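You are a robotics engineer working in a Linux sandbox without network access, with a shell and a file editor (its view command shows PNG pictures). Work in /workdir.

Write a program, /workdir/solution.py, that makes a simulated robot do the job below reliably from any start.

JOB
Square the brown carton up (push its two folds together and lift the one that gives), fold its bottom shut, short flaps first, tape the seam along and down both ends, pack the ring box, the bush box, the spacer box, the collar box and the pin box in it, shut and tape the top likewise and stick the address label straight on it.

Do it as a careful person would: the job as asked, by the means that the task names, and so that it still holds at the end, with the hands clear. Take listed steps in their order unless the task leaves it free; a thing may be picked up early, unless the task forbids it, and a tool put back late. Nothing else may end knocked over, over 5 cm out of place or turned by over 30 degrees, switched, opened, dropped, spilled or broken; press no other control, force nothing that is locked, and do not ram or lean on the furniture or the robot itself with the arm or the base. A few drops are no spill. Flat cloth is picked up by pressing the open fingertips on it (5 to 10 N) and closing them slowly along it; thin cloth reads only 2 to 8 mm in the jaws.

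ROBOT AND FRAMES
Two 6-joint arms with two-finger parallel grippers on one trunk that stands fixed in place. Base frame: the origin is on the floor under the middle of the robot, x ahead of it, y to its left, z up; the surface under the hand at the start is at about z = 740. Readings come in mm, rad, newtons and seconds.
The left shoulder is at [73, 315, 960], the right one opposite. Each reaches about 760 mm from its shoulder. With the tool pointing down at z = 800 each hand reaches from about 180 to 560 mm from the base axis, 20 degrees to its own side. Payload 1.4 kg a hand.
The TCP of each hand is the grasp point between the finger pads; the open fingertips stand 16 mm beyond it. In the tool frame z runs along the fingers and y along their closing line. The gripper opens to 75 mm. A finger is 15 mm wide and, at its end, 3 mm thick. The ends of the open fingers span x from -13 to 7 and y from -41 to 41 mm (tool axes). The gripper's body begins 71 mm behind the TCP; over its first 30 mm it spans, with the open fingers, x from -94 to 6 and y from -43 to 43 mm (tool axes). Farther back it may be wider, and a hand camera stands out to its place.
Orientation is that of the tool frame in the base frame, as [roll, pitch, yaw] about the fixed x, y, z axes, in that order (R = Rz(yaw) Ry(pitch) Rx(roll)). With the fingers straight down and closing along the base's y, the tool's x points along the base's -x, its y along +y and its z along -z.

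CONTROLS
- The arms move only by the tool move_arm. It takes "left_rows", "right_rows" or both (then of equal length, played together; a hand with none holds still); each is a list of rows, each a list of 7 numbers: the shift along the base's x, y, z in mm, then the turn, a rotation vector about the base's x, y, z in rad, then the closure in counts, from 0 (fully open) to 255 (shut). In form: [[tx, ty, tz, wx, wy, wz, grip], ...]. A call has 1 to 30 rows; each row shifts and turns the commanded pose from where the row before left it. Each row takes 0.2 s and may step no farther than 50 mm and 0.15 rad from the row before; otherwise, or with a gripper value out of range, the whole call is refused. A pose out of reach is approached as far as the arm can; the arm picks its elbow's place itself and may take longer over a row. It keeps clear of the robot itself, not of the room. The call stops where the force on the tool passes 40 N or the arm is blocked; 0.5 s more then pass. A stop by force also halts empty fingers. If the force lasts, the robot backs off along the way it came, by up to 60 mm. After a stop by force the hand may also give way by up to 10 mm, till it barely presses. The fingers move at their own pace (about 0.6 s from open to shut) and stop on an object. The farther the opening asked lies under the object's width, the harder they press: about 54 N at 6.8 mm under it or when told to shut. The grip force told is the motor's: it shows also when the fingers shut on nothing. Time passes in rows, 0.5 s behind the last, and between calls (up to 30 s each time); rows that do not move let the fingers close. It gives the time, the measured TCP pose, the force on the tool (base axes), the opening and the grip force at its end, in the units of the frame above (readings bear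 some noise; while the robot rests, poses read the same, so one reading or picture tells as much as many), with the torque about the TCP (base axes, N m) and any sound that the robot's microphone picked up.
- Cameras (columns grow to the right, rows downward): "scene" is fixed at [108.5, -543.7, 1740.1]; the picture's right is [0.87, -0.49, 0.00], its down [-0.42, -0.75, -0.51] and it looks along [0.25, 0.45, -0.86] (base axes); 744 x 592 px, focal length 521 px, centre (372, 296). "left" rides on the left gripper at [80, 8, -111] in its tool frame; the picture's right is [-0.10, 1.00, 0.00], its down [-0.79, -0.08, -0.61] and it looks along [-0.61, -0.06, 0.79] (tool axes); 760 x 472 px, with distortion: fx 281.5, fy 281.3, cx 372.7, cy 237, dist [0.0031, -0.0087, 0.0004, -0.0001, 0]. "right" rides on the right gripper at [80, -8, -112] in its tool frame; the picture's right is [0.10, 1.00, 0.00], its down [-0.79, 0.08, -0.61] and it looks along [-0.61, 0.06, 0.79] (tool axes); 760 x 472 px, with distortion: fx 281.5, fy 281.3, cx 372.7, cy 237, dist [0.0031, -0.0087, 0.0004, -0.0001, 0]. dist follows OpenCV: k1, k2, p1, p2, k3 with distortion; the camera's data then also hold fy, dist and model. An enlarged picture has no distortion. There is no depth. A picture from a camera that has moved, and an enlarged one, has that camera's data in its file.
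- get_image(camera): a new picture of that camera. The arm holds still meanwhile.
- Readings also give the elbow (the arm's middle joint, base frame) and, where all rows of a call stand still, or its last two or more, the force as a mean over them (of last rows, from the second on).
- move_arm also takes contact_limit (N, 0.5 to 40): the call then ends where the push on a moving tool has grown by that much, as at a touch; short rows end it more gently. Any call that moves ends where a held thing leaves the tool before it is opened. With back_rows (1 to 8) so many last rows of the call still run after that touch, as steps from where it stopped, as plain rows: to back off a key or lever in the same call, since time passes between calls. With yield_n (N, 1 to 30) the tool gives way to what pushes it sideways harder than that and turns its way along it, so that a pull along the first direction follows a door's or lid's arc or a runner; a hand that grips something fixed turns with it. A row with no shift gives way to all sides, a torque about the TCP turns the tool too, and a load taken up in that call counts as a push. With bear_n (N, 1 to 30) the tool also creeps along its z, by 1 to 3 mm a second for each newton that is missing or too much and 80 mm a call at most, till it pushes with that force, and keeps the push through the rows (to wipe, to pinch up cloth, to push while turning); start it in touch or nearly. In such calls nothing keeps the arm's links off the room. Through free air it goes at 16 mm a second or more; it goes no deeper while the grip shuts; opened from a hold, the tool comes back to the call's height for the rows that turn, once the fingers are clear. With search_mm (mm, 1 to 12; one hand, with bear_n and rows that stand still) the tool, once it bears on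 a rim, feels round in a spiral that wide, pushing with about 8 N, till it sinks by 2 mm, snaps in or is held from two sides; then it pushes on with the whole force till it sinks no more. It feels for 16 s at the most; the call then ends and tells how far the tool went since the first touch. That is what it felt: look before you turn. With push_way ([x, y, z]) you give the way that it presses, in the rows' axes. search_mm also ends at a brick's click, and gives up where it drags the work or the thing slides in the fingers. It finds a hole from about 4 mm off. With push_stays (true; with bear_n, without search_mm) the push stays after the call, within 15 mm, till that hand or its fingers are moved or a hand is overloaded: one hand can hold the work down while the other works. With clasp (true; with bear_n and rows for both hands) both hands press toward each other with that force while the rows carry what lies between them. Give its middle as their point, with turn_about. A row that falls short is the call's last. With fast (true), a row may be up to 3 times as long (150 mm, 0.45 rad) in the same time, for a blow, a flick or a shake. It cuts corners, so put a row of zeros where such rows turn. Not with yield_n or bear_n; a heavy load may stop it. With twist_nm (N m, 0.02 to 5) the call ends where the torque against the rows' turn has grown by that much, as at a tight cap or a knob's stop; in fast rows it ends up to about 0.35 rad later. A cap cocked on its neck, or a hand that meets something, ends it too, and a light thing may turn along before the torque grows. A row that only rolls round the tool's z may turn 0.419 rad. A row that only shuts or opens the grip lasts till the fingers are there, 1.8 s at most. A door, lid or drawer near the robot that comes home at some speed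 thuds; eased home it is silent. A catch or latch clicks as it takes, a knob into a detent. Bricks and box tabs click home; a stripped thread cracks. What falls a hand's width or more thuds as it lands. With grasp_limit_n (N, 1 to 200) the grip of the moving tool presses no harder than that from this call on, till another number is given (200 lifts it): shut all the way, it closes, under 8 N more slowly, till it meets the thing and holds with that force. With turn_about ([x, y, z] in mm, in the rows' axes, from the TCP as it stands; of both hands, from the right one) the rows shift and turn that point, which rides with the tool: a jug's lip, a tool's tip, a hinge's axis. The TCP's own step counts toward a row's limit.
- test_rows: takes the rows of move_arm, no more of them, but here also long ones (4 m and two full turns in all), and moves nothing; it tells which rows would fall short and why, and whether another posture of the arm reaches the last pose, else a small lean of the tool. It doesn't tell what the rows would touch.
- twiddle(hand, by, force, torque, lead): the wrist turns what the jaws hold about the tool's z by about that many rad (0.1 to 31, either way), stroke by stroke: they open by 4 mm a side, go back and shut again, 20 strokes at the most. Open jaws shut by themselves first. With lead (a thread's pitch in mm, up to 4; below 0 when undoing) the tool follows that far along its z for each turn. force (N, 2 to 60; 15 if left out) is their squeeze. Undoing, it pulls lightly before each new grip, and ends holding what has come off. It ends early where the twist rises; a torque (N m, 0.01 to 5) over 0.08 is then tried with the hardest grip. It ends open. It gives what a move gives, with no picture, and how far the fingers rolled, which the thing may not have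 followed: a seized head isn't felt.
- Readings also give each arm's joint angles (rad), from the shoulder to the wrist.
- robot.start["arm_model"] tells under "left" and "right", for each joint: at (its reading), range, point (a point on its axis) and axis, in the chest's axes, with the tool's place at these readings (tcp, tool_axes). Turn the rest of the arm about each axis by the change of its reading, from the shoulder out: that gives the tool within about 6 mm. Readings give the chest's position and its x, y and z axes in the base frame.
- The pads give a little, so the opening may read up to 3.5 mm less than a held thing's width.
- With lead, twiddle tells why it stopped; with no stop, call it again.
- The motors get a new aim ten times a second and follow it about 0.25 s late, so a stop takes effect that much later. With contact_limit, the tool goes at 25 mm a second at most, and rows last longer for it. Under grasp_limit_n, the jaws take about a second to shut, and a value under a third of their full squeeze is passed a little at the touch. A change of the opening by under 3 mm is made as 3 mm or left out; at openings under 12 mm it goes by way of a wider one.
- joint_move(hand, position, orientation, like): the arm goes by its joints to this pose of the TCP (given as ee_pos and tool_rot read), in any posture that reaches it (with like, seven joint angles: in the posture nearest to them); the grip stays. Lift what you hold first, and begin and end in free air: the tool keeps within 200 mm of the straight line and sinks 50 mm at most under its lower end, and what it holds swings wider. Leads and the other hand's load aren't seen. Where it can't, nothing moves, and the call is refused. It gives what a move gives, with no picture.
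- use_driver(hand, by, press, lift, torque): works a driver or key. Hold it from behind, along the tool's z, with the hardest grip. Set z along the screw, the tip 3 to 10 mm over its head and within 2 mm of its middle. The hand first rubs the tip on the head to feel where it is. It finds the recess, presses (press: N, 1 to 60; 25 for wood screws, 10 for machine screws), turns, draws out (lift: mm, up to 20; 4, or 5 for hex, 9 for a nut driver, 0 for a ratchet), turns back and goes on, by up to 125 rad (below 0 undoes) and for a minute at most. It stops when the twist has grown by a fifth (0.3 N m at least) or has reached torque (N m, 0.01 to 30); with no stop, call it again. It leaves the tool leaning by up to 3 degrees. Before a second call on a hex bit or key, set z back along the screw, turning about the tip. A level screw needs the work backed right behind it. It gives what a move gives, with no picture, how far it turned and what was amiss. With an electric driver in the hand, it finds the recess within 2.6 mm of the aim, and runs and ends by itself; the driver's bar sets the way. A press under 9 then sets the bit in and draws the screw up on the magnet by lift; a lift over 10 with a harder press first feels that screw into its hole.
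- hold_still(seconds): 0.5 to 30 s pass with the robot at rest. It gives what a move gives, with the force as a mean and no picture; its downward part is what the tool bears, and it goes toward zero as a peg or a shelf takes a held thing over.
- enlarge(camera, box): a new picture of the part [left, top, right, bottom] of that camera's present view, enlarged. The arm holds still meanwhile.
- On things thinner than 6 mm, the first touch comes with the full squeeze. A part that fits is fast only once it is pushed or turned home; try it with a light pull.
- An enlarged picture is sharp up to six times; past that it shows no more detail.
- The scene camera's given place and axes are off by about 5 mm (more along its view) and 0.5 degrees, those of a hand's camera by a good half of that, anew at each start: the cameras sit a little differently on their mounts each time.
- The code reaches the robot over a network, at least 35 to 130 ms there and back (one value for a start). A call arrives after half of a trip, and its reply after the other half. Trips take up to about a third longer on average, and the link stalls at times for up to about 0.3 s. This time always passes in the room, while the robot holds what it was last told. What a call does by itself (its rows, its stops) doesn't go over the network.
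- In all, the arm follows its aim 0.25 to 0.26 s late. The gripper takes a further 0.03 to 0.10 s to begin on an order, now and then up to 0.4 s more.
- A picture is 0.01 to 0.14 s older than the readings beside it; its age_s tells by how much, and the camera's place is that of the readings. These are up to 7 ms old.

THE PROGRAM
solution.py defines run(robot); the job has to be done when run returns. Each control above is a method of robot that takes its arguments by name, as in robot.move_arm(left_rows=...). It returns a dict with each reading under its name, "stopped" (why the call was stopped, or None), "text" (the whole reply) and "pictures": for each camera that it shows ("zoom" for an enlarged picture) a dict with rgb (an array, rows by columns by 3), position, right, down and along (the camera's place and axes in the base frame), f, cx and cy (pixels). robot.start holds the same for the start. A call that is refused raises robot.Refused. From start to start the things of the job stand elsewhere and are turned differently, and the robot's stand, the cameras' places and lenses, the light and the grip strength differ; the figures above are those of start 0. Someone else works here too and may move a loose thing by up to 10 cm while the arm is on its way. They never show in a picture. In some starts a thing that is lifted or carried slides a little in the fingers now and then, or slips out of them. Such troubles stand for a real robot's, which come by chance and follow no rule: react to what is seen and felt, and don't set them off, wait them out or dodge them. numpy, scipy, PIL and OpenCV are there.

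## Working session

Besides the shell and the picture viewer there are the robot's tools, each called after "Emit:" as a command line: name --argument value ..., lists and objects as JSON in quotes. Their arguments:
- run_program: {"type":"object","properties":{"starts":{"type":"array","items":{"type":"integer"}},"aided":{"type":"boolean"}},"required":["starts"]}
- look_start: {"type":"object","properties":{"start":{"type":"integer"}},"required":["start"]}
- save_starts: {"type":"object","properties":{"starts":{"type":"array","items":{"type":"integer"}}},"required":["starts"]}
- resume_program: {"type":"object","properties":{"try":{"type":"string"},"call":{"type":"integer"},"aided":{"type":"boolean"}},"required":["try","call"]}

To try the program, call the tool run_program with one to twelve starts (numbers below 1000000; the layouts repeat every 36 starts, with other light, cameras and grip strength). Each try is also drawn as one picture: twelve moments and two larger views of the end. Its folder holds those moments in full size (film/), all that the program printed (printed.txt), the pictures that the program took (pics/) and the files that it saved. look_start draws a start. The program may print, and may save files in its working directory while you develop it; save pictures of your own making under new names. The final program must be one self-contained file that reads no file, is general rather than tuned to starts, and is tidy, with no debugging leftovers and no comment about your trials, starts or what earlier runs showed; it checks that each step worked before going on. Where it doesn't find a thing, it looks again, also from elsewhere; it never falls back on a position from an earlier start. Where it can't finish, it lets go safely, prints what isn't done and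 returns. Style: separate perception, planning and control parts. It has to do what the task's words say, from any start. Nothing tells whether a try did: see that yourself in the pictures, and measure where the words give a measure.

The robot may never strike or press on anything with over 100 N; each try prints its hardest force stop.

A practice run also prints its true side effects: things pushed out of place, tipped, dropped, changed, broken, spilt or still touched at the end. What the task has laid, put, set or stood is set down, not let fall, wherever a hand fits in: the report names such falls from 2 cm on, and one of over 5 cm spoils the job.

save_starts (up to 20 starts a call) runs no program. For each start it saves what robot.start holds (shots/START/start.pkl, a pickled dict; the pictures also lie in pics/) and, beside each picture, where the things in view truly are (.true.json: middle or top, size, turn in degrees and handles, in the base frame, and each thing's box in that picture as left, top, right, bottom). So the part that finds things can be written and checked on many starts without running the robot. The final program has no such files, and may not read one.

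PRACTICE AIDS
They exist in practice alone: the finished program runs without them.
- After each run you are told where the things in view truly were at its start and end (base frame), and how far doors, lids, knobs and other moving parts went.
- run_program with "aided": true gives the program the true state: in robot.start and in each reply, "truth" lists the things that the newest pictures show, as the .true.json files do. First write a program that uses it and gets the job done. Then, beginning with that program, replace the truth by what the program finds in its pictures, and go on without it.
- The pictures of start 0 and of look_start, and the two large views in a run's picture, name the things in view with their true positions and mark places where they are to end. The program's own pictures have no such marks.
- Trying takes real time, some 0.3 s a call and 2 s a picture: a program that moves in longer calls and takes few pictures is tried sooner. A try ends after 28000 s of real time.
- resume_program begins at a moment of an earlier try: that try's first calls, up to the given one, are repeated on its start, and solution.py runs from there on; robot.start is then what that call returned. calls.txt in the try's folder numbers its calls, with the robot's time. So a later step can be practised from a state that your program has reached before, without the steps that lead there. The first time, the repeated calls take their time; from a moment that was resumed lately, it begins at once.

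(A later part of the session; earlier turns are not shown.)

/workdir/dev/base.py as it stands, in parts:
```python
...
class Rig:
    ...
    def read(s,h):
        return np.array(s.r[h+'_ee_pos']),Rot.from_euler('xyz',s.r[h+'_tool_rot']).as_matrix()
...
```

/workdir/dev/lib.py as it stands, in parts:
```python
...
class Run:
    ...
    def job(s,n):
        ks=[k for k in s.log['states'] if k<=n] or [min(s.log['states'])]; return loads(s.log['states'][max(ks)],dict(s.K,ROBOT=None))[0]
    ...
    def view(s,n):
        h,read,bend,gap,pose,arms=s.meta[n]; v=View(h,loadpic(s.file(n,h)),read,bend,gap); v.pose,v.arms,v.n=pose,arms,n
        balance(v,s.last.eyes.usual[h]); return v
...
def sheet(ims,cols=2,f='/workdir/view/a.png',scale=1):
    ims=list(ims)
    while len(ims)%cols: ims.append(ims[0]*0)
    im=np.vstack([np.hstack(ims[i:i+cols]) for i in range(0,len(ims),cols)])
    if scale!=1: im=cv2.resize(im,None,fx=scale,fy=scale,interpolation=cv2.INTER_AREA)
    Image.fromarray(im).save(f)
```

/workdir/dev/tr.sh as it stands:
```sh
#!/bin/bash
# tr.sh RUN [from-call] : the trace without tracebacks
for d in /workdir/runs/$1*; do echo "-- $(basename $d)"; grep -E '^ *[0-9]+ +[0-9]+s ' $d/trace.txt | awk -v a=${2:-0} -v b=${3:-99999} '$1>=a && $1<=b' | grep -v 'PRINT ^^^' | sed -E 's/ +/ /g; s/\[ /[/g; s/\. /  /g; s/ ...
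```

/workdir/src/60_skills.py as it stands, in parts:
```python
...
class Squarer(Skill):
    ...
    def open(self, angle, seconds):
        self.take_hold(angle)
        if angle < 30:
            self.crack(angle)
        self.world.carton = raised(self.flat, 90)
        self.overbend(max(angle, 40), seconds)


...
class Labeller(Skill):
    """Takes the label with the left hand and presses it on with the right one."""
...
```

```bash
cd /workdir; cat src/40_ctrl.py src/50_moves.py
```

```text
# =============================================================================
# Control: soft arms with friction
# =============================================================================

JOINT_READINGS = [0, 1, 3, 4, 5, 6]
JOINT_DRAG = vec(0.33, 0.27, 0.35, 0.50, 0.72, 0.75)      # degrees that friction holds a joint back ...
DRAG_BY_LOAD = vec(0.09, 0.095, 0.09, 0.33, 0.33, 0.33)   # ... and more for each N m that it bears
JOINT_SAG = vec(0.05, -0.08, -0.28, 0.1, 0, 0)
JOINT_FLEX = vec(0.05, 0.055, 0.03, 0.21, 0.3, 0.3)       # degrees for each N m that the readings do not show
BACKLASH = vec(0.18, 0.05, 0.05, 0.04, 0.11, 0.06)
LINK_WEIGHTS = ((11.8, (0, 0, 132)), (9.8, (130, 0, 50)), (4.4, (70, 0, 40)), (3.9, (30, 0, 0)), (7.4, (-40, 0, -80)))
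ROW_TIME, ROW_SHIFT, ROW_TURN, CALL_ROWS = 0.2, 48.0, 8.3, 30
OPEN, SHUT, FULL_GAP = 0, 255, 75.0


def closure(gap):
    return int(round(np.clip(SHUT * (1 - gap / FULL_GAP), OPEN, SHUT)))


def row_between(start, end):
    return np.r_[end.p - start.p, to_rotvec(end.R @ start.R.T)]


def weight_torques(hand, q):
    """What the arm's own weight asks of the shoulder, elbow and wrist."""
    links = arm_links(hand, q)
    way = links[0].R[:, 0] * cos(q[1]) + links[0].R[:, 2] * sin(q[1])
    torques = np.zeros(6)
    for j in range(3):
        torques[j + 1] = -sum(weight * (link.at(middle) - links[j].p) @ way
                              for link, (weight, middle) in list(zip(links, LINK_WEIGHTS))[j:]) / 1000
    return torques


class Arm:
    """One arm's state: where it is wanted, what was sent and what it reads."""

    def __init__(self, hand, reply):
        self.hand = hand
        self.fault = np.zeros(12)       # true less read: joint angles, the camera's place and its turn
        self.lead = np.zeros(6)         # added to the command to overcome friction
        self.torque = np.zeros(6)       # what the joints are asked to exert on the world
        self.load = None                # weight and its middle (tool frame) of what is carried
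        self.carried = []               # its shape (tool frame)
        self.grip = OPEN
        self.take(reply)
        self.forget_command()

    def take(self, reply):
        self.read = np.degrees(np.array(reply[self.hand + '_joint angles'])[JOINT_READINGS])
        self.opening = float(reply[self.hand + '_finger_gap'])
        self.force = np.array(reply[self.hand + '_force'], float)

    def forget_command(self):
        """Take the arm's present place as its command, as after a stop."""
        self.lead, self.torque = np.zeros(6), np.zeros(6)
        self.aim = self.pose
        self.sent, self.homed = tool_pose(self.hand, self.read), False

    def correct(self, fault):
        """Take on newly learnt faults; the arm stays where it is."""
        self.aim = tool_pose(self.hand, solve_arm(self.hand, self.aim)[0] + fault[:6] - self.fault[:6])
        self.fault = fault

    def bend(self, q):
        return -JOINT_FLEX * (weight_torques(self.hand, q) + self.torque) - BACKLASH * np.clip(self.lead / 0.3, -1, 1)

    @property
    def q(self):
        return self.read + self.fault[:6] + self.bend(self.read)

    @property
    def pose(self):
        return tool_pose(self.hand, self.q)

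    @property
    def body(self):
        return Body(self.hand, solve_arm(self.hand, self.aim)[0], self.opening, self.carried)

    @property
    def miss(self):
        """Joint angles still missing to the aim."""
        return solve_arm(self.hand, self.aim)[0] - self.q

    def drag(self, q):
        return JOINT_DRAG + DRAG_BY_LOAD * np.abs(weight_torques(self.hand, q) + self.torque)

    def command(self, q):
        q = q - self.fault[:6] - self.bend(q) + JOINT_SAG + self.lead + np.degrees(self.torque / JOINT_STIFFNESS)
        return tool_pose(self.hand, np.clip(q, LIMITS[:, 0] + 0.3, LIMITS[:, 1] - 0.3))

    def commands(self, path, push):
        """Poses to send so that the tool truly follows path while exerting push(pose)."""
        before = solve_arm(self.hand, self.aim)[0]
        before -= np.clip(self.miss, -0.6, 0.6)
        torque, out = self.torque, []
        for i, pose in enumerate(path):
            q = solve_arm(self.hand, pose)[0]
            asked = push(pose) if push else np.zeros(6)
            if self.load:
                asked = asked + wrench(pose, self.load[0] * UP, self.load[1])
            share = min(1.0, (i + 1) / min(3, len(path)))
            self.torque = torque + share * (joint_torques(self.hand, q, asked) - torque)
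            drag = 0.95 * self.drag(q)
            self.lead = np.clip(self.lead + 5 * (q - before), -drag, drag)
            out.append(self.command(q))
            before = q
        self.aim = path[-1]
        return out

    def nudges(self):
        """Poses to send that ease each joint up to its aim."""
        q, miss = solve_arm(self.hand, self.aim)[0], self.miss
        drag, way = self.drag(q), np.sign(miss)
        short = way * self.lead > 0.7 * drag
        lead = np.where(short, self.lead + 0.9 * miss, 0.85 * drag * way)
        lead = np.clip(np.where(np.abs(miss) > 0.15, lead, self.lead), -3.5, 3.5)
        start, out = self.lead, []
        for share in (0.55, 0.8, 0.93, 1.0):
            self.lead = start + share * (lead - start)
            out.append(self.command(q))
        return out


def timed(routes, speed, turn_speed):
    """Sample the hands' routes (equally many waypoints each) once a row, easing in and out."""
    count = len(next(iter(routes.values())))
    spans = []
    for i in range(count - 1):
        gaps = [route[i].gap(route[i + 1]) for route in routes.values()]
        spans.append(max(1e-6, max(max(d / speed, a / turn_speed) for d, a in gaps)))
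    marks = np.r_[0, np.cumsum(spans)]
    rows = int(math.ceil(marks[-1] / ROW_TIME + 1.2))
    weights = np.ones(rows)
    weights[0], weights[-1] = 0.6, 0.3
    if rows > 3:
        weights[-2] = 0.7
    places = np.interp(np.cumsum(weights) / weights.sum() * marks[-1], marks, np.arange(count))
    paths = {}
    for hand, route in routes.items():
        index = np.minimum(places.astype(int), count - 2)
        paths[hand] = [route[i].toward(route[i + 1], s - i) for i, s in zip(index, places)]
    return paths


class Rig:
    """Both arms and the cameras."""

    def __init__(self, robot):
        self.robot = robot
        self.arms = {hand: Arm(hand, robot.start) for hand in SIDE}
        self.stopped, self.heard = None, ''

    def __getitem__(self, hand):
        return self.arms[hand]

    def call(self, name, **arguments):
        reply = getattr(self.robot, name)(**arguments)
        if 'left_joint angles' in reply:
            for arm in self.arms.values():
                arm.take(reply)
        text = reply.get('text') or ''
        self.heard += ''.join(line for line in text.split('\n') if line.startswith('heard'))
        self.stopped = reply.get('stopped') or ('out of reach' if 'out of reach' in text else None)
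        return reply

    def listen(self):
        """What has been heard since the last listening."""
        heard, self.heard = self.heard, ''
        return heard

    def rows(self, commands):
        """Each hand's rows for the commanded poses; too long steps are split."""
        rows = {hand + '_rows': [] for hand in commands}
        for step in zip(*commands.values()):
            gaps = [self[hand].sent.gap(pose) for hand, pose in zip(commands, step)]
            parts = max(1, int(math.ceil(max(max(d / ROW_SHIFT, a / ROW_TURN) for d, a in gaps))))
            for hand, pose in zip(commands, step):
                arm = self[hand]
                rows[hand + '_rows'] += [(row_between(arm.sent, pose) / parts).tolist() + [arm.grip]] * parts
                arm.sent = pose
        return rows

    def send(self, commands, **options):
        """Play the commanded poses. False if the robot stopped early."""
        rows = self.rows(commands)
        for first in range(0, max(map(len, rows.values())), CALL_ROWS):
            self.call('move_arm', **{name: part[first:first + CALL_ROWS] for name, part in rows.items()}, **options)
            if self.stopped:
                for arm in self.arms.values():
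                    arm.forget_command()
                return False
        return True

    def commands(self, speed=150.0, turn=32.0, push=None, rest=0, **routes):
        """What to send for straight lines through the given waypoints, hands in step."""
        routes = {hand: [route] if isinstance(route, Pose) else list(route) for hand, route in routes.items()}
        longest = max(len(route) for route in routes.values())
        routes = {hand: [self[hand].aim] + route + route[-1:] * (longest - len(route))
                  for hand, route in routes.items()}
        return {hand: self[hand].commands(path + path[-1:] * rest, (push or {}).get(hand))
                for hand, path in timed(routes, speed, turn).items()}

    def move(self, *arguments, **routes):
        return self.send(self.commands(*arguments, **routes))

    def allows(self, *arguments, **routes):
        """Whether the robot would go through with that move."""
        trial = copy(self)
        trial.arms = {hand: copy(arm) for hand, arm in self.arms.items()}
        rows = trial.rows(trial.commands(*arguments, **routes))
        return 'every row is in reach' in self.call('test_rows', **{name: part[:CALL_ROWS] for name, part in rows.items()})['text']

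    def swing(self, speed=210.0, turn=42.0, **ways):
        """Move through the given postures along straight lines in joint space."""
        routes = {}
        for hand, way in ways.items():
            way = np.array([self[hand].body.q] + list(way))
            marks = np.cumsum([0] + [joint_span(a, b) + 1e-6 for a, b in zip(way, way[1:])])
            places = np.linspace(0, marks[-1], 41)[1:]
            postures = np.column_stack([np.interp(places, marks, angles) for angles in way.T])
            routes[hand] = [tool_pose(hand, q) for q in postures]
        return self.move(speed, turn, **routes)

    def settle(self, *hands, within=1.5, tries=2):
        """Nudge free hands until they read where they are wanted."""
        for _ in range(tries):
            gaps = {hand: self[hand].aim.gap(self[hand].pose) for hand in hands}
            commands = {hand: self[hand].nudges() for hand, (distance, angle) in gaps.items()
                        if distance > within or angle > within / 2}
            if not commands or not self.send(commands):
                break

    def jaws(self, rows=1, limit=None, **gaps):
        """Set the openings (mm) while the arms stand still."""
        for hand, gap in gaps.items():
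            self[hand].grip = closure(gap)
        options = {} if limit is None else {'grasp_limit_n': limit}
        return self.send({hand: [self[hand].sent] * rows for hand in gaps}, **options)

    def look(self, *hands):
        """The views of the hands' cameras once the arms have come to rest."""
        self.send({hand: [self[hand].sent] for hand in hands})
        views = []
        for hand in hands:
            arm = self[hand]
            picture = self.call('get_image', camera=hand)['pictures'][hand]
            view = View(hand, picture, arm.read, arm.bend(arm.read), arm.opening)
            view.pose = camera_pose(view, arm.fault)
            views.append(view)
        return views

    def home(self, hand):
        """Make a small move by the joints, after which the robot's command is known exactly."""
        arm = self[hand]
        q = np.clip(arm.read - vec(0, 0, 0, 2, 0, 0), LIMITS[:, 0] + 5, LIMITS[:, 1] - 5)
        sent = tool_pose(hand, q)
        try:
            self.call('joint_move', hand=hand, position=[float(v) for v in sent.p],
                      orientation=[float(v) for v in Rotation.from_matrix(sent.R).as_euler('xyz')],
                      like=[float(v) for v in np.radians(np.insert(q, 2, 0.0))])
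        except self.robot.Refused:
            return
        arm.forget_command()
        if not self.stopped:
            arm.sent, arm.homed = sent, True


# =============================================================================
# Control: moves that know the room
# =============================================================================

ASIDE = vec(-45, 10, 95, 45, 88, 50)        # a posture out of the other hand's way


def pressing(force, tool_point=TIP):
    return lambda pose: wrench(pose, force, tool_point)


class Mover:
    """Moves the arms among the things on the table."""

    def __init__(self, rig, world):
        self.rig, self.world = rig, world

    def around(self, hand, *left_out):
        """What a hand has to keep clear of."""
        return self.world.solids(*left_out) + body_solids(self.rig[OTHER[hand]].body)

    def travel(self, **goals):
        """Take free hands to their goals by ways that touch nothing."""
        rig = self.rig
        for hand in goals:
            if not rig[hand].homed:
                rig.home(hand)
        postures = {hand: solve_arm(hand, goal)[0] for hand, goal in goals.items()}
        if len(goals) == 2:
            ways = {hand: plan_way(rig[hand].body, q, self.world.solids()) for hand, q in postures.items()}
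            if all(ways.values()) and self.keep_apart(ways):
                return self.check(rig.swing(**ways))
        for hand in sorted(goals, key=lambda hand: -room_at(hand, postures[hand], body_points(rig[hand].body), self.around(hand))):
            way = self.way(hand, postures[hand])
            if not way and len(goals) == 1 and not rig[OTHER[hand]].torque.any():
                self.check(rig.swing(**{OTHER[hand]: self.way(OTHER[hand], ASIDE) or [rig[OTHER[hand]].body.q]}))
                way = self.way(hand, postures[hand])
            if not way:
                raise Trouble('no free way for the %s hand' % hand)
            self.check(rig.swing(**{hand: way}))

    def way(self, hand, posture):
        body, solids = self.rig[hand].body, self.around(hand)
        return plan_way(body, posture, solids) or plan_way(body, posture, solids, 10.0)

    def keep_apart(self, ways):
        """Whether the arms stay apart if they go their ways at once."""
        lines = {}
        for hand, way in ways.items():
            body = self.rig[hand].body
            lines[hand] = [body._replace(q=q) for a, b in zip([body.q] + way, way) for q in joint_line(a, b)]
        on_tool = body_points(lines['left'][0])
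        for share in np.linspace(0, 0.999, 14):
            left, right = (lines[hand][int(share * len(lines[hand]))] for hand in SIDE)
            if clearance(arm_points('left', left.q, on_tool), body_solids(right)) < 35:
                return False
        return True

    def move(self, *arguments, **routes):
        self.check(self.rig.move(*arguments, **routes))

    def check(self, went_through):
        if not went_through:
            raise Stopped(self.rig.stopped)

    def stand_aside(self, *hands):
        self.travel(**{hand: tool_pose(hand, ASIDE) for hand in hands})

    def back_off(self, hand):
        """Take a hand away from whatever it is close to."""
        arm, solids = self.rig[hand], self.around(hand)
        on_tool = body_points(arm.body)

        def room(pose):
            q, spare = solve_arm(hand, pose)
            return min(room_at(hand, q, on_tool, solids), 25) + 3 * min(spare - 2, 0)

        if room(arm.aim) < 20:
            ways = [unit(way) for way in product((-1, 0, 1), (-1, 0, 1), (0, 1)) if any(way)] + [-arm.aim.R[:, 2]]
            way = max(ways, key=lambda way: sum(room(arm.aim.shifted(far * way)) for far in (8, 16, 30, 50)) - 3 * way @ arm.aim.R[:, 2])
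            self.rig.move(50, **{hand: arm.aim.shifted(50 * way)})

    def recover(self):
        """Get both hands into free air and in step with the robot's command."""
        for hand in SIDE:
            self.back_off(hand)
        for hand in SIDE:
            if not self.rig[hand].homed:
                self.rig.home(hand)

    def carry(self, path):
        """Clasp the carton's end walls between the hands and take it along the path."""
        rig, carton = self.rig, self.world.carton
        clasps = {}
        for hand in SIDE:
            clasps[hand], room = best_clasp(hand, carton, path, self.world.solids('carton'))
            if room < -12:
                raise Trouble('the %s hand cannot clasp the carton' % hand)

        def both(*frames, off=0.0):
            return {hand: [frame @ off_wall(hand, clasp, off) for frame in frames] for hand, clasp in clasps.items()}

        def squeezing(hand):
            inward = clasps[hand].R.T @ vec(0, -SIDE[hand] * SQUEEZE, 0)
            return lambda pose: wrench(pose, pose.R @ inward + 0.6 * UP, TIP)

        push = {hand: squeezing(hand) for hand in SIDE}
        rig.jaws(left=CLASP_GAP, right=CLASP_GAP)
        self.travel(**{hand: poses[0] for hand, poses in both(path[0], off=28).items()})
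        self.move(60, **both(path[0], off=7))
        rig.settle(*SIDE)
        self.move(30, push=push, rest=2, **both(path[0]))
        self.move(85, 25, push=push, **both(*path[1:-1]))
        self.move(35, 20, push=push, **both(path[-1]))
        self.world.carton = carton.at(path[-1])
        self.move(30, rest=1, **both(path[-1], off=3))
        self.move(80, **both(path[-1], off=28))
```

```bash
cd /workdir; W=200 dev/tr.sh 097_start100 790 840 | cut -c1-200; python3 - <<'E'
import re
s=open('src/32_carton_plan.py').read()
i=s.index('Pinch')
print(s[i-200:])
E
```

```text
-- 097_start100
 799 1493s carton [431.3 -97.4 33.4] z 792 up 1.00 shear 3.0 l=95 r=86 n=82 f=93 fit 0.91 moved [-2.8 -2.2 -1.2] err [-1.2 -0.7 0.2] | bb=90 rb=90 bt=90 ft=90 lt=90 rt=91 bw=92 rw=88 1.0s
 799 1493s tape share 1.00
 799 1493s tape share 1.00
 802 1500s tape share 1.00
 802 1500s == 13 stick the label on
 807 1513s address label [574.5 312.1 815 ] -2 err [-0.4 -4.7 0 ] -0.6 tilt 0
 807 1513s > peel
 819 1535s PRINT stick the label on: the label stayed on its feeder
 819 1535s > recover
 823 1540s carton [433 -95.2 33.3] z 793 up 1.00 shear 2.9 l=90 r=90 n=90 f=90 fit 0.94 moved [1.8 2.2 -0.1] err [0.5 1.5 0.5] | lb=90 bt=90 ft=90 lt=90 rt=91 bw=92 lw=88 rw=88 0.2s
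 831 1557s address label [574.7 317.5 815 ] -1 err [-1.3 -0.3 0 ] -0.2 tilt 0
 831 1557s > peel
rop(seam, prop)[1])) if out.spare > 0 else out


def label_frame(carton):
    """Where the label goes: on the near flap, beside the tape."""
    return carton.seam @ Pose(vec(0, 42, 0), rot_z(180))


Pinch = namedtuple('Pinch', 'pitch skew')
PINCH_AT = -44.0
PEEL_WAY = ((-62, 8), (-90, 30), (-108, 70), (-108, 110))


def pinch_pose(label, x, z, pinch):
    """The left fingertips, one above the other, at the label's free end."""
    return label @ placed((x, 0, z), rot_y(pinch.pitch) @ rot_z(pinch.skew) @ axes((1, 0, 0), (0, 1, 0)), TIP)


def peeling_line(label, pinch):
    around = pinch_pose(label, PINCH_AT, -1, pinch)
    return [pinch_pose(label, PINCH_AT - 38, 2, pinch), around] + [pinch_pose(label, x, z, pinch) for x, z in PEEL_WAY]


def best_pinch(label, solids):
    """How the left hand can best take the label from its feeder."""
    on_tool = hand_points(26)
    options = [(skew / 10 + (pitch - 20) / 3, Pinch(pitch, skew)) for skew, pitch in product((0, 15, 28, 38, 45), (20, 26, 32, 38))]

    def room(pinch):
        postures = [solve_arm('left', pose) for pose in peeling_line(label, pinch)]
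        return min(min(2.5 * spare, room_at('left', q, on_tool, solids)) for q, spare in postures)

    return best_of(options, room, 22)[0]


def dab_pose(label, x, z):
    """The right fingertips over the label."""
    return label @ placed((x, 0, z), rot_z(-22) @ axes((-sin(35), 0, -cos(35)), (1, 0, 0)), TIP)


def labelling_sweep(carton):
    label = label_frame(carton)
    return sweep(left=[pinch_pose(label, x, z, Pinch(28, 20)) for x, z in ((PINCH_AT, 70), (PINCH_AT, 8), (-100, 25))],
                 right=[dab_pose(label, x, z) for x, z in ((70, 50), (42, 0), (-38, 0))])
```

```bash
cd /workdir; cat src/55_eyes.py; cat dev/lib.py | head -80
```

```text
# =============================================================================
# Control: looking at things
# =============================================================================

SURVEY = ((35, 7, 84, 76, 86, -18), (30, -14, 129, 9, 114, -64), (21, -10, 103, 49, 81, -11), (10, 5, 135, -35, 75, 100),
          (-7, 18, 82, 74, 122, 98), (2, 11, 72, 75, 91, 2), (2, -2, 100, 80, 90, -2), (4, 23, 70, 78, 58, -77),
          (-8, 33, 59, 71, 83, -58), (-20, 2, 130, -15, 55, -100), (-45, 20, 68, 74, 75, -97), (-46, 6, 100, 70, 45, -64),
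          (-29, 11, 76, 73, 85, -14), (-38, 3, 96, 78, 90, -20), (-39, -16, 125, 27, 43, 41))     # postures over the table
SEARCH_SPOTS = [vec(x, y, TABLE + 20) for x in (330, 540) for y in (-480, -250, 0, 250, 480)]


class Eyes:
    """Points the hands' cameras at things and keeps the world up to date."""

    def __init__(self, mover):
        self.mover, self.rig, self.world = mover, mover.rig, mover.world
        self.lenses, self.usual = {}, {}        # each hand's camera, and the table's tint in its pictures
        self.sure = False                       # whether the carton is as the world has it

    def survey(self):
        """Look over the whole table, learn the arms' faults from the pictures and find everything."""
        rig, world, views = self.rig, self.world, []
        for left, right in zip(SURVEY, SURVEY[::-1]):
            self.mover.travel(left=tool_pose('left', vec(*left)), right=tool_pose('right', vec(*right)))
            views += rig.look(*SIDE)
        faults, sights = calibrate(views)
        for hand in SIDE:
            rig[hand].correct(faults[hand])
            own = [view for view in views if view.hand == hand]
            self.lenses[hand], self.usual[hand] = Lens(own[0].mount, own[0].f), table_tint(own)
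        for i, view in enumerate(views):
            other = views[i ^ 1]
            view.arms = arm_solids(other.hand, other.read + faults[other.hand][:6], other.gap)
            balance(view, self.usual[view.hand])
        world.carton = self.search('flat carton', find_flat, views)
        world.label = self.search('label', find_label, views)
        world.gun = self.search('tape gun', find_gun, views)
        feeder = feeder_solids(world.label)
        boxes = {name: find_box(views, name, hiders=feeder) for name in BOXES}
        world.boxes = {name: box for name, box in boxes.items() if box}
        known = [solid for solids in world.things().values() for solid in solids]
        world.table = find_table(views, known)
        world.clutter = [find_relief(views, sights, world.table, known)]
        for name in BOXES.keys() - world.boxes.keys():
            world.boxes[name] = self.search(name, lambda views: find_box(views, name, hiders=world.solids()))

    def look(self, *hands):
        views = self.rig.look(*hands)
        for view in views:
            view.arms = body_solids(self.rig[OTHER[view.hand]].body)
            balance(view, self.usual[view.hand])
        return views

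    def watch(self, points, facing, distance, hands, earlier=()):
        """Views of the points from places other than those of the earlier views."""
        rig, goals, shunned = self.rig, {}, [view.pose.p for view in earlier]
        bodies = {hand: rig[hand].body for hand in SIDE}
        for hand in hands:
            solids = self.world.solids() + (body_solids(bodies[OTHER[hand]]) if OTHER[hand] in goals or len(hands) == 1 else [])
            goals[hand] = lookout(bodies[hand], self.lenses[hand], points, facing, solids, distance, shunned)
            bodies[hand] = bodies[hand]._replace(q=solve_arm(hand, goals[hand])[0])
            shunned.append((goals[hand] @ self.lenses[hand].mount).p)
        self.mover.travel(**goals)
        return self.look(*hands)

    def free_hands(self):
        return [hand for hand in SIDE if not self.rig[hand].carried]

    def watch_spot(self, spot, reach=70.0, earlier=()):
        """A view from above of the place round a spot."""
        hands = sorted(self.free_hands(), key=lambda hand: -SIDE[hand] * spot[1])[:1]
        return self.watch(spot + patch((-reach, -reach), (reach, reach), reach / 2), UP, 210 + reach, hands, earlier)

    def search(self, name, find, views=(), near=None):
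        """What find makes of the views, or else of more views from all over the table."""
        thing, views = views and find(views), []
        for spot in sorted(SEARCH_SPOTS, key=lambda spot: -spot[1] if near is None else norm(spot - near)):
            if thing:
                break
            views += self.watch_spot(spot, 110)
            thing = find(views[-3:])
        if not thing:
            raise Trouble('the %s is not to be seen' % name)
        return thing

    def locate(self, name, find, spot, reach, views=()):
        """What find(views, region) makes of the place where a thing was last seen, or else of the whole table."""
        region = region_around(spot, 130)
        thing, views = views and find(views, region), []
        while not thing and len(views) < 3:
            views += self.watch_spot(spot, reach, views)
            thing = find(views, region)
        return thing or self.search(name, lambda views: find(views, BENCH), views, spot)

    def locate_box(self, name, views=()):
        world = self.world
        before, hiders = world.boxes[name].pose, world.solids(name)
        box = self.locate(name, lambda views, region: find_box(views, name, region, hiders), before.p, 70, views)
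        world.boxes[name] = box._replace(pose=flat_pose(*box.pose.p[:2], before.yaw + wrap(box.pose.yaw - before.yaw, 180), box.pose.p[2]))

    def locate_gun(self):
        self.world.gun = self.locate('tape gun', find_gun, self.world.gun.at(90, 10, 0), 100)

    def check_gun_hold(self):
        if not still_held(*self.look('right'), self.rig['right'].pose, TAPE_GRASP):
            raise Trouble('the tape gun has shifted in the fingers')

    def locate_label(self):
        self.world.label = self.locate('label', find_label, self.world.label.p, 70)

    def label_left_behind(self):
        """Whether the left hand, just off the feeder, still sees the label on it."""
        return colour_at(self.look('left'), self.world.label.at(patch((-20, -30), (50, 30))), 'white').mean() > 0.5

    def stuck_label(self):
        """The label's frame on the carton, or None."""
        views = self.locate_carton()
        carton = self.world.carton
        return find_stuck_label(views, carton) or find_stuck_label(self.watch_spot(carton.seam.p, 90, views), carton)

    def locate_carton(self, *guesses, **loose):
        """Find the opened carton near one of the guesses. Gives the views that showed it."""
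        world, views = self.world, []
        guesses = guesses or [world.carton]
        points = np.vstack([panel.corners[:4] for name, panel in world.carton.panels().items() for _ in range(1 + 2 * ('upper' in name))])
        middle = world.carton.pose.p
        facing = (points - middle) / np.linalg.norm(points - middle, axis=1, keepdims=True) + 0.7 * UP
        for attempt in range(3):
            views += self.watch(points + 0.06 * (points - middle), facing, 410, self.free_hands(), views)
            carton, fit = find_carton(views, guesses, loose, world.solids('carton'))
            if fit > 0.78 - 0.08 * attempt:
                world.carton, self.sure = carton, True
                self.check_boxes(views)
                return views
            if not attempt:
                guesses = [guess.moved(guess.place + shift) for guess in guesses[::1 + len(guesses) // 4]
                           for shift in product((0, -50, 50), (0, -50, 50), (0, -20, 20))]
        raise Trouble('the carton is not as expected')

    def locate_lying(self):
        """Find the carton as it lies, anywhere from flat to past square."""
        flat = flat_frame(self.world.carton)
        self.locate_carton(*[raised(flat, angle) for angle in np.arange(FLAT, 120, 8)], shear=10)

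    def locate_flaps(self):
        carton = self.world.carton
        others = [carton.bent(near=angle, far=angle) for angle in (50, 90) if carton.upper['near'] > HALF_SHUT]
        return self.locate_carton(carton, *others, shear=3, **dict.fromkeys(FLAP_TURN, 16))

    def tints_at(self, points, facing, hand, views):
        """The tints of points on a face; where the views do not show it, the hand looks at it."""
        more = []
        while face_tints(views + more, points, facing) is None:
            if len(more) == 3:
                raise Trouble('the carton cannot be seen well')
            more += self.watch(points.reshape(-1, 3), facing, 280, [hand], more)
        return face_tints(views + more, points, facing)

    def taped(self):
        """Whether tape lies all along the seam and goes on down both ends."""
        views = self.locate_flaps()
        return all(tape_share(self.tints_at(*place, views)) > 0.8 for place in tape_places(self.world.carton))

    def make_sure(self):
        """Find the carton anew if there has been trouble since it was last seen."""
        if not self.sure:
            self.locate_flaps()

    def check_boxes(self, views):
        """Find anew each box that the views do not show where it was."""
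        for name, box in list(self.world.boxes.items()):
            if colour_at(views, box.pose.at(box_ends(box.half)), BOXES[name][0], self.world.solids(name), 1.0).mean() < 0.35:
                self.locate_box(name)
import glob,json
from PIL import Image
for _f in sorted(glob.glob('/workdir/src/*.py')): exec(compile(open(_f).read(),_f,'exec'))
LAST=99;RESUME=''
exec(open('/workdir/dev/dev.py').read())
def loadpic(f):
    p=json.load(open(f[:-4]+'.json')); p['rgb']=np.array(Image.open(f).convert('RGB')); return p
class Run:
    def __init__(s,name):
        d=glob.glob('/workdir/runs/%s'%name if 'start' in name else '/workdir/runs/%s_*'%name); assert len(d)==1,d
        s.dir=d[0]; s.log=pickle.load(open(s.dir+'/log.pkl','rb')); s.meta=loads(s.log['views']); s.fits=loads(s.log['fits']); s.K=loads(s.log['static']) if s.log['static'] else {}
        s.truths=s.log['truths']; s.calls={c[0]:c for c in s.log['calls']}; s.last=s.job(10**6) if s.log['states'] else None; s.first=min(s.calls)-1
    def job(s,n):
        ks=[k for k in s.log['states'] if k<=n] or [min(s.log['states'])]; return loads(s.log['states'][max(ks)],dict(s.K,ROBOT=None))[0]
    def file(s,n,cam='*'):
        F=sorted((f for f in glob.glob(s.dir+'/pics/*.png') if f.endswith(('left.png','right.png'))),key=lambda f:int(f.split('/')[-1].split('_')[0]))
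        return dict(zip(sorted(s.meta)[::-1],F[::-1]))[n]
    def view(s,n):
        h,read,bend,gap,pose,arms=s.meta[n]; v=View(h,loadpic(s.file(n,h)),read,bend,gap); v.pose,v.arms,v.n=pose,arms,n
        balance(v,s.last.eyes.usual[h]); return v
    def true(s,n,name):
        t=s.truths[n].get(name); g=getattr(s.last,'gauge',ORIGIN); return t and g@flat_pose(*t['centre'][:2],t['yaw'],t['centre'][2])
def draw(v,solids,colour=(0,255,0),im=None,k=1):
    im=cv2.resize(v.rgb,None,fx=k,fy=k,interpolation=cv2.INTER_CUBIC) if im is None else im
    if solids:
        _,px,_=edges_in(v,solids,[edge_points(x,5.0) for x in solids],[])
        for p in px: cv2.circle(im,tuple(int(c) for c in (p+.5)*k),1 if k>1 else 0,colour,-1)
    return im
def sheet(ims,cols=2,f='/workdir/view/a.png',scale=1):
    ims=list(ims)
    while len(ims)%cols: ims.append(ims[0]*0)
    im=np.vstack([np.hstack(ims[i:i+cols]) for i in range(0,len(ims),cols)])
    if scale!=1: im=cv2.resize(im,None,fx=scale,fy=scale,interpolation=cv2.INTER_AREA)
    Image.fromarray(im).save(f)
```

```bash
cd /workdir; sed -n '/== 13/,$p' runs/097_start100/trace.txt | cut -c1-220 | head -60; grep -n -A3 -E '^ *(81[0-9])\b' runs/097_start100/calls.txt | head -40 | cut -c1-160; for s in 77 87 96 97; do sed -n '/== 13/,/== 14/p' runs/097_start$s/trace.txt | grep -E 'address|PRINT' | cut -c1-160; done
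```

```text
 802  1500s == 13 stick the label on
 807  1513s address label [574.5 312.1 815. ] -2 err [-0.4 -4.7  0. ] -0.6 tilt 0
 807  1513s > peel
 819  1535s PRINT stick the label on: the label stayed on its feeder
 819  1535s > recover
 823  1540s carton [433.  -95.2  33.3] z 793 up 1.00 shear 2.9 l=90 r=90 n=90 f=90 fit 0.94 moved [ 1.8  2.2 -0.1] err [0.5 1.5 0.5] | lb=90 bt=90 ft=90 lt=90 rt=91 bw=92 lw=88 rw=88 0.2s
 831  1557s address label [574.7 317.5 815. ] -1 err [-1.3 -0.3  0. ] -0.2 tilt 0
 831  1557s > peel
 843  1579s PRINT stick the label on: the label stayed on its feeder
 843  1579s > recover
 847  1584s carton [432.9 -95.3  33.2] z 792 up 1.00 shear 3.1 l=90 r=90 n=91 f=90 fit 0.94 moved [-0.1 -0.1 -0. ] err [0.4 1.4 0.2] | lb=90 bt=90 ft=90 lt=90 rt=91 bw=92 lw=88 rw=88 0.3s
 855  1601s address label [575.2 317.8 815. ] -2 err [-0.8  0.   0. ] 0.5 tilt 0
 855  1601s > peel
 867  1622s PRINT stick the label on: the label stayed on its feeder
 867  1622s > recover
 871  1629s carton [432.8 -96.5  33.7] z 793 up 1.00 shear 3.1 l=90 r=90 n=91 f=90 fit 0.89 moved [-0.1 -1.2  0.4] err [0.4 0.2 0.7] | lb=90 bt=90 ft=90 lt=90 rt=91 bw=92 lw=88 rw=88 0.3s
 879  1646s address label [573.6 316.6 815. ] -2 err [-3.4 -1.2  0. ] -0.0 tilt 0
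 879  1646s > peel
 891  1668s PRINT stick the label on: the label stayed on its feeder
 891  1668s > recover
 895  1674s carton [432.8 -96.3  33.7] z 792 up 1.00 shear 3.2 l=90 r=90 n=91 f=89 fit 0.93 moved [-0.   0.2  0. ] err [0.3 0.4 0.5] | lb=90 bt=90 ft=90 lt=90 rt=91 bw=92 lw=88 rw=88 0.3s
 903  1690s address label [573.8 316.7 815. ] -2 err [-3.2 -1.   0. ] 0.0 tilt 0
 903  1690s > peel
 915  1712s PRINT stick the label on: the label stayed on its feeder
 915  1712s > recover
 916  1716s PRINT .py", line 3362, in g
    r=f(s,*a,**k)
  File "solution.py", line 2098, in move
    return self.send(self.commands(*arguments, **routes))
           ~~~~~~~~~^^^^^^^^^^^^^^^^^^^^^^^^^^^^^^^^^^^^^
  File "solution.py", line 3471, in send
    if not D.film: return _send(s,commands,**o)
                          ~~~~~^^^^^^^^^^^^^^^^
  File "solution.py", line 2081, in send
    self.call('move_arm', **{name: part[first:first + CALL_ROWS] for name, part in rows.items()}, **options)
    ~~~~~~~~~^^^^^^^^^^^^^^^^^^^^^^^^^^^^^^^^^^^^^^^^^^^^^^^^^^^^^^^^^^^^^^^^^^^^^^^^^^^^^^^^^^^^^^^^^^^^^^^
  File "solution.py", line 3363, in g
    if after: after(s,r,*a,**k)
              ~~~~~^^^^^^^^^^^^
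  File "solution.py", line 3377, in called
    if D.t-D.t0>CAP or D.troubles>MAXT: raise RuntimeError('dev cap')
                                        ^^^^^^^^^^^^^^^^^^^^^^^^^^^^^
RuntimeError: dev cap

810:810 1521.2 s move_arm
811:811 1522.6 s move_arm
812:812 1524.4 s move_arm
813:813 1525.8 s move_arm
814:814 1527.2 s move_arm
815:815 1528.6 s move_arm
816:816 1532.4 s move_arm
817:817 1533.2 s move_arm
818:818 1533.3 s get_image
819:819 1535.0 s move_arm
820-820 1539.3 s move_arm
821-821 1540.1 s move_arm
822-822 1540.2 s get_image
 655  1251s address label [604.8 384.7 815. ] 0 err [-1.5 -0.4  0. ] -0.2 tilt 0
 745  1372s address label [616.  211.9 815. ] -2 err [-0.7 -0.8  0. ] -0.1 tilt 0
 759  1375s address label [528.1 278.4 815. ] 12 err [-0.2 -1.   0. ] -0.2 tilt 0
 708  1303s address label [632.1 439.6 815. ] -0 err [ 0.3 -1.3  0. ] 0.3 tilt 0
```

```bash
cd /workdir; cat dev/dev.py | head -150
```

```text
# ---------------- dev only
import pickle, base64, os, sys, io, zlib, time, traceback
np.set_printoptions(precision=1, suppress=True, linewidth=200)
def plain(o):
    if isinstance(o,Pose): return ('POSE',o.p,o.R)
    if isinstance(o,(Block,Drum)): return [plain(v) for v in o]
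    if isinstance(o,dict): return {k:plain(v) for k,v in o.items()}
    if isinstance(o,list): return [plain(v) for v in o]
    return o
def unplain(o):
    if isinstance(o,tuple) and len(o)==3 and isinstance(o[0],str) and o[0]=='POSE': return Pose(o[1],o[2])
    if isinstance(o,dict): return {k:unplain(v) for k,v in o.items()}
    if isinstance(o,list): return [unplain(v) for v in o]
    return o
_G=globals()
def dumps(o,known={}):
    ids={id(v):k for k,v in _G.items() if (isinstance(v,type) and getattr(v,'__module__',None)==Pose.__module__) or k in('TAPE_GRASP','CARRY_GRASP')}
    ids.update({id(v):k for k,v in known.items() if v is not None})
    class P(pickle.Pickler):
        def persistent_id(s,x): return ids.get(id(x))
        def reducer_override(s,x): return (Relief,(x.corner,x.cell,x.heights)) if isinstance(x,Relief) else NotImplemented
    f=io.BytesIO(); P(f,4).dump(o); return zlib.compress(f.getvalue())
def loads(b,known={}):
    class U(pickle.Unpickler):
        def persistent_load(s,k): return known[k] if k in known else _G[k]
    return U(io.BytesIO(zlib.decompress(b))).load()
class D: n=0; t=0; T={}; calls=[]; views=[]; states={}; fits=[]; job=None; step=0; static=None; truths={}; fresh={}; trace=None
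def note(*a):
    if D.trace is None: D.trace=open('trace.txt','w')
    print('%4d %5.0fs'%(D.n,D.t),*a,file=D.trace,flush=True)
def known():
    j=D.job; return dict(ROBOT=j.rig.robot,BUSY=j.layout and j.layout.busy,CLUTTER=j.world.clutter if j.layout else None)
def mark():
    j=D.job
    if j.layout and D.static is None: D.static=dumps(dict(BUSY=j.layout.busy,CLUTTER=j.world.clutter))
    D.states[D.n]=dumps((j,D.step,D.n,D.T),known())
def wrapm(cls,name,before=None,after=None):
    f=getattr(cls,name)
    def g(s,*a,**k):
        if before: before(s,*a,**k)
        r=f(s,*a,**k)
        if after: after(s,r,*a,**k)
        return r
    setattr(cls,name,g)
def brief(T):
    short=lambda k: ''.join(w[0] for w in k.split()[2:4])
    return ' '.join('%s=%.0f'%(short(k),t['now']) for k,t in sorted(T.items(),key=lambda a:a[0].split()[3:4]+a[0].split()[2:3]) if 'now' in t)
def gauge(p):
    j=D.job; g=getattr(j,'gauge',None); return vec(*p) if g is None else g.at(vec(*p))
def prune(keep):
    for v in D.views[:max(0,len(D.views)-keep)]: v.rgb=v.tints=v.shades=v.usable=None
def install():
    def called(s,r,name,**a):
        if name=='test_rows': D.n+=TESTN; note('  test',r['text'][:200]); return
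        D.n+=1; D.t=r.get('time_s',D.t); D.t0=getattr(D,'t0',None) or D.t
        if D.t-D.t0>CAP or D.troubles>MAXT: raise RuntimeError('dev cap')
        T={t['name']:t for t in r.get('truth') or []}
        if name in('get_image','enlarge'): D.T.update(T); D.truths[D.n]=T; D.fresh.update(T)
        elif name!='get_image': D.fresh={}
        D.calls.append((D.n,name,{k:v for k,v in r.items() if k not in('pictures','truth')},{h:(s[h].aim.p,s[h].pose.p) for h in SIDE}))
        for l in (r.get('text') or '').split('\n'):
            if 'out of reach' in l or l.startswith('heard'): note('  !',l[:160])
        if r.get('stopped'): note('  !! stopped',r['stopped'],*[(h,s[h].force,s[h].pose.p-s[h].aim.p) for h in SIDE])
    wrapm(Rig,'call',after=called)
    def looked(s,V,*hands):
        for i,v in enumerate(V): v.n=D.n-len(V)+i+1; D.views.append(v)
        if D.job.layout: prune(16)
    wrapm(Rig,'look',after=looked)
    def moving(s,speed=0,turn=0,push=None,rest=0,**routes):
        for h,r in routes.items():
            for p in ([r] if isinstance(r,Pose) else r):
                q,m=solve_arm(h,p)
                if m<0.5: note('  !! reach',h,p.p,q,round(m,1)); break
    wrapm(Rig,'move',before=moving)
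    f=find_carton
    def fc(views,guesses,loose,hiders=()):
        t=time.process_time(); c,fit=f(views,guesses,loose,hiders); D.fits.append(([v.n for v in views],guesses,loose,hiders,c,fit)); T=D.fresh; e=''
        if 'brown carton' in T and 'brown carton back wall' in T: e='err %s'%(c.pose.p-gauge((vec(*T['brown carton']['centre'])+T['brown carton back wall']['centre'])/2))
        note('carton',c.place,'z %.0f up %.2f shear %.1f'%(c.pose.p[2],c.pose.R[2,2],c.shear),' '.join('%s=%.0f'%(k[0],c.upper[k]) for k in('left','right','near','far')),'fit %.2f'%fit,'moved',c.place-guesses[0].place,e,'|',brief(T),'%.1fs'%(time.process_time()-t)); return c,fit
    _G['find_carton']=fc
    def tell(name,pose,dyaw=0,off=(0,0,0),period=180):
        t=D.fresh.get(name); j=D.job
        note(name,pose.p,'%.0f'%pose.yaw,*(['err',pose.at(off)-gauge(t['centre']),'%.1f'%wrap(pose.yaw-t['yaw']-dyaw-getattr(j,'gauge',ORIGIN).yaw,period),'tilt',t.get('tilt')] if t else []))
        mark()
    wrapm(Eyes,'locate_box',after=lambda s,r,name,*a: tell(name,s.world.boxes[name].pose,0,period=90))
    wrapm(Eyes,'locate_gun',after=lambda s,r: tell('red tape gun',s.world.gun,0,(93,17.5,0)))
    wrapm(Eyes,'locate_label',after=lambda s,r: tell('address label',s.world.label,90))
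    wrapm(Eyes,'check_gun_hold',after=lambda s,r: note('hold [52 0 0] 0 true tilt',D.fresh.get('red tape gun',{}).get('tilt')))
    wrapm(Eyes,'locate_carton',after=lambda s,r,*a,**k: mark())
    def surveyed(s,r):
        prune(0)
        W=s.world; P=[(b.pose.p,vec(*D.T[n]['centre'])) for n,b in W.boxes.items() if n in D.T]
        if P:
            P+=[(W.label.p,vec(*D.T['address label']['centre']))]; A,B=np.array(P)[:,0],np.array(P)[:,1]; a,b=A-A.mean(0),B-B.mean(0)
            R=rot_z(deg(math.atan2((b[:,0]*a[:,1]-b[:,1]*a[:,0]).sum(),(b[:,:2]*a[:,:2]).sum()))); D.job.gauge=Pose(A.mean(0)-R@B.mean(0),R); note('gauge',D.job.gauge.p,D.job.gauge.yaw,np.abs(D.job.gauge.at(B)-A).max())
        note('flat',flat_frame(W.carton).p,'%.1f'%flat_frame(W.carton).yaw,'gun',W.gun.p,W.gun.yaw,'label',W.label.p,{n:b.pose.p[:2] for n,b in W.boxes.items()})
    wrapm(Eyes,'survey',after=surveyed)
    wrapm(Job,'look_over',after=lambda s,r: note('layout',*[getattr(s.layout,k) for k in 'squaring folding bottom tipping packing top'.split()],s.layout.gun_rest.p,s.layout.gun_rest.yaw))
    def arg(a): return '%s/%.0f'%(a.p,a.yaw) if isinstance(a,Pose) else '%s lean %.0f gap %.0f'%(a.hand,deg(math.acos(-a.hold.R[2,2])),a.gap) if isinstance(a,Grasp) else '' if isinstance(a,list) and a and not isinstance(a[0],str) else str(a)
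    for cls,names in ((Porter,'pick put pack draw'),(Squarer,'drag take_hold crack overbend'),(Folder,'crease_shorts shut_long spread shut_over_goods'),(Taper,'set_flaps step_aside first_end round_corner second_end'),(Labeller,'peel bring stick'),(Mover,'carry recover')):
        for n in names.split():
            if hasattr(cls,n): wrapm(cls,n,before=lambda s,*a,n=n,**k: note('>',n,*[arg(x) for x in a]))
    wrapm(Taper,'roll',after=lambda s,r,*a,**k: note('   roll',a[-1],k.get('push',''),s.roller))
    wrapm(Porter,'pick',after=lambda s,r,g,*a: note('   gap %.1f'%s.rig[g.hand].opening))
    wrapm(Squarer,'squeeze',after=lambda s,r,*a,**k: note('   squeeze',a[0][-1],a[1],*[s.flat.local(s.rig[h].pose.p)-s.flat.local(s.rig[h].aim.p) for h in SIDE]))
    ts=tape_share; _G['tape_share']=lambda t: (note('   tape share %.2f'%ts(t)),ts(t))[1]
    def recovering(s): note('TROUBLE',sys.exc_info()[1] or '')
    _G['print']=lambda *a,**k: (_print(*a,**k), 'file' in k or (note('PRINT',*a),setattr(D,'troubles',D.troubles+1)))
_print=print
def save():
    V={v.n:(v.hand,v.read,v.bend,v.gap,v.pose,v.arms) for v in D.views}
    pickle.dump(dict(static=D.static,states=D.states,calls=D.calls,truths=D.truths,views=dumps(V),fits=dumps([(*f[:3],[],*f[4:]) for f in D.fits])),open('log.pkl','wb'))
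def snap(cam='scene',X=None,rr=260):
    rig=D.job.rig
    if X is None: return rig.call('get_image',camera=cam)
    p=D.job.scene; d=np.array(X,float)-p['position']; z=d@p['along']; u=p['cx']+p['f']*(d@p['right'])/z; v=p['cy']+p['f']*(d@p['down'])/z; h=rr*p['f']/z; W,H=744,592
    rig.call('enlarge',camera='scene',box=[int(max(0,u-h*W/H)),int(max(0,v-h)),int(min(W,u+h*W/H)),int(min(H,v+h))])
TESTN=1; CAP=2100; MAXT=6; D.troubles=0
def extra(job): pass
def run(robot):
    install()
    if RESUME:
        static,state=pickle.loads(base64.b64decode(RESUME)); D.static=static; K=loads(static) if static else {}
        D.job,D.step,D.n,D.T=loads(state,dict(K,ROBOT=robot))
    else:
        D.job=Job(robot); D.job.scene={k:v for k,v in robot.start['pictures']['scene'].items() if k!='rgb'}
    job=D.job; steps=job.steps()+[('gun back',job.put_gun_back)]
    if RESUME: job.eyes.sure=False; job.__dict__.setdefault('passes',0); job.__dict__.setdefault('strip_laid',False)
    try:
        extra(job)
        while D.step<min(LAST+1,len(steps)):
            note('==',D.step,steps[D.step][0]); mark()
            if not job.attempt(*steps[D.step]): print('FAILED',steps[D.step][0]); break
            D.step+=1
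        else:
            mark()
            if D.step==len(steps): job.attempt('clear',job.finish); print('All done.')
    except Exception: print(traceback.format_exc()[-900:])
    save()
def state():
    T=D.fresh; c=D.job.world.carton; W=[(k.split()[2][0],c.pose.local(gauge(t['centre'])),t.get('tilt')) for k,t in T.items() if k.endswith(('left wall','right wall','back wall'))]
    note('      #',*['%s%s'%w[:2] for w in sorted(W,key=lambda w:w[0])],brief(T),*['%s %s'%(h[0].upper(),c.rim.local(D.job.rig[h].pose.at(TIP))) for h in SIDE])
def filming(cls,name,rows=4,rr=230,X=None):
    "take scene pictures all through that method"
    def on(s,*a,**k): D.film=(rows,rr,X)
    def off(s,r,*a,**k): D.film=None
    wrapm(cls,name,before=on,after=off)
D.film=None; _send=Rig.send
def send(s,commands,**o):
```

```bash
cd /workdir; cat > /tmp/a.py <<'E'
exec(open('dev/lib.py').read())
R=Run('097_start100')
for n in range(806,820):
    c=R.calls[n]; r=c[2]
    if c[1]=='move_arm': print(n,r['left_finger_gap'],r['left_grasp_force'],np.array(r['left_force']),c[3]['left'][0],c[3]['left'][1]-c[3]['left'][0],[l for l in r['text'].split('\n') if l.startswith('heard')])
j=R.job(807); L=Labeller(j.mover); print(L.pinch, j.rig['left'].fault)
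ns=sorted(n for n in R.meta if n>800); print(ns)
for n in ns[:8]: print(n,{k:(v['centre'],v.get('tilt')) for k,v in R.truths[n].items() if 'label' in k})
ims=[]
for n in (807,818,831,842):
    v=R.view(n); ims.append(v.rgb)
sheet(ims,2)
E
python3 /tmp/a.py; grep -n -B2 -A22 'def find_label' src/*.py | cut -d- -f3- | head -70; grep -n -A8 'def feeder_solids' src/*.py
```

```text
806 9.4 0.1 [-0.2 -0.6  3.7] [469.9 233.5 997.3] [ 1.9 -1.2  4.5] []
808 25.5 0.0 [-0.2  0.   2.7] [469.9 233.5 997.3] [2.2 0.2 2.8] []
809 25.5 0.0 [-2.2 -0.9  5.5] [477.9 311.  822.3] [ 2.7 -1.5  3.1] []
810 25.5 0.1 [ 1.5 -0.8  4.5] [477.9 311.  822.3] [3.  0.3 3.9] []
811 25.5 0.1 [ 0.9 -1.3  5.5] [477.9 311.  822.3] [-0.2  0.7 -0.3] []
812 25.2 0.1 [-15.5  -1.6   9.9] [515.9 309.8 819.3] [-5.2 -1.7  5.9] []
813 25.2 0.2 [-22.3  -4.6  15.1] [515.9 309.8 819.3] [-4.7 -1.   6. ] []
814 24.8 0.0 [-30.8  -6.2  17.1] [515.9 309.8 819.3] [-4.4 -0.7  4.7] []
815 0.0 40.3 [-26.   -6.6  12.2] [515.9 309.8 819.3] [-8.5  0.6 -6.5] []
816 0.0 39.8 [ 0.4  1.2 -5.9] [451.9 311.9 930.3] [ 2.8 -0.6  3.5] []
817 0.0 39.9 [-0.9  1.8 -6.1] [451.9 311.9 930.3] [ 2.2 -0.4  2.2] []
819 25.9 0.0 [-0.2  0.3 -0.2] [451.9 311.9 930.3] [2.1 0.4 1.9] []
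Pinch(pitch=20, skew=15) [ 1.3  0.3 -0.1 -1.3 -0.9  0.3  0.1  0.2 -1.   0.1  0.2 -0. ]
[802, 807, 818, 822, 823, 826, 831, 842, 846, 847, 850, 855, 866, 870, 871, 874, 879, 890, 894, 895, 898, 903, 914]
802 {'address label': ([575.0, 330.0, 815.0], 0)}
807 {'address label': ([575.0, 330.0, 815.0], 0), 'label feeder': ([601.0, 330.0, 777.0], 0)}
818 {'address label': ([576.0, 331.0, 815.0], 0), 'label feeder': ([602.0, 330.0, 777.0], 0)}
822 {'address label': ([576.0, 331.0, 815.0], 0)}
823 {'address label': ([576.0, 331.0, 815.0], 0)}
826 {'address label': ([576.0, 331.0, 815.0], 0)}
831 {'address label': ([576.0, 331.0, 815.0], 0), 'label feeder': ([602.0, 330.0, 777.0], 0)}
842 {'address label': ([576.0, 331.0, 815.0], 0), 'label feeder': ([602.0, 331.0, 777.0], 0)}


src/24_things.py:90:def find_label(views, region=BENCH):
    """The frame of the label on its feeder, x away from its free end."""
    sides = patch((-25, 44), (75, 54))
    pattern = [(LABEL_HEIGHT, 'white', 0.8, patch((-52, -34), (52, 34))),
               (LABEL_HEIGHT, 'dark', 0.5, np.vstack([sides, sides * (1, -1, 1), patch((63, -50), (80, 50))]))]
    place = found(views, pattern, lambda place: [Block(flat_pose(*place, LABEL_HEIGHT), LABEL_HALF)],
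                  np.arange(-90, 90, 4.0), region)
    return None if place is None else flat_pose(*place, LABEL_HEIGHT)


def find_stuck_label(views, carton):
    """The frame of the label on the carton's top."""
    top = carton.seam.p[2]
    pattern = [(top, 'white', 1.0, patch((-52, -34), (52, 34))), (top, 'white', -0.5, frame_around(57, 38))]
    place = found(views, pattern, lambda place: [Block(flat_pose(*place, top), LABEL_HALF)], np.arange(-90, 90, 4.0),
                  region_around(carton.seam.p, 90), least=0.4)
    return None if place is None else flat_pose(*place, top)


def table_edge(views, hiders, middle, way, length, reach):
    """The line (a point, and its yaw) near middle and about along way where the table's colour ends most clearly."""
    across = np.cross(UP, way)
    steps, offsets = np.arange(-length / 2, length / 2, 8.0), np.arange(-reach - 50, reach + 51, 2.0)
src/15_shapes.py:245:def feeder_solids(label):
src/15_shapes.py-246-    return [block(label, (-35, -60, -75), (86, 60, 0)), block(label, (-57, -38, -25), (57, 38, 1))]
src/15_shapes.py-247-
src/15_shapes.py-248-
src/15_shapes.py-249-GUN_ROLL, ROLLER, ROLLER_RADIUS = vec(131, 26, 0), vec(235, -33, 0), 12.0
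src/15_shapes.py-250-GUN_HEIGHT, GUN_WEIGHT, GUN_MIDDLE = 29.0, 4.0, vec(100, 15, 0)
src/15_shapes.py-251-
src/15_shapes.py-252-
src/15_shapes.py-253-def gun_solids(gun):
```

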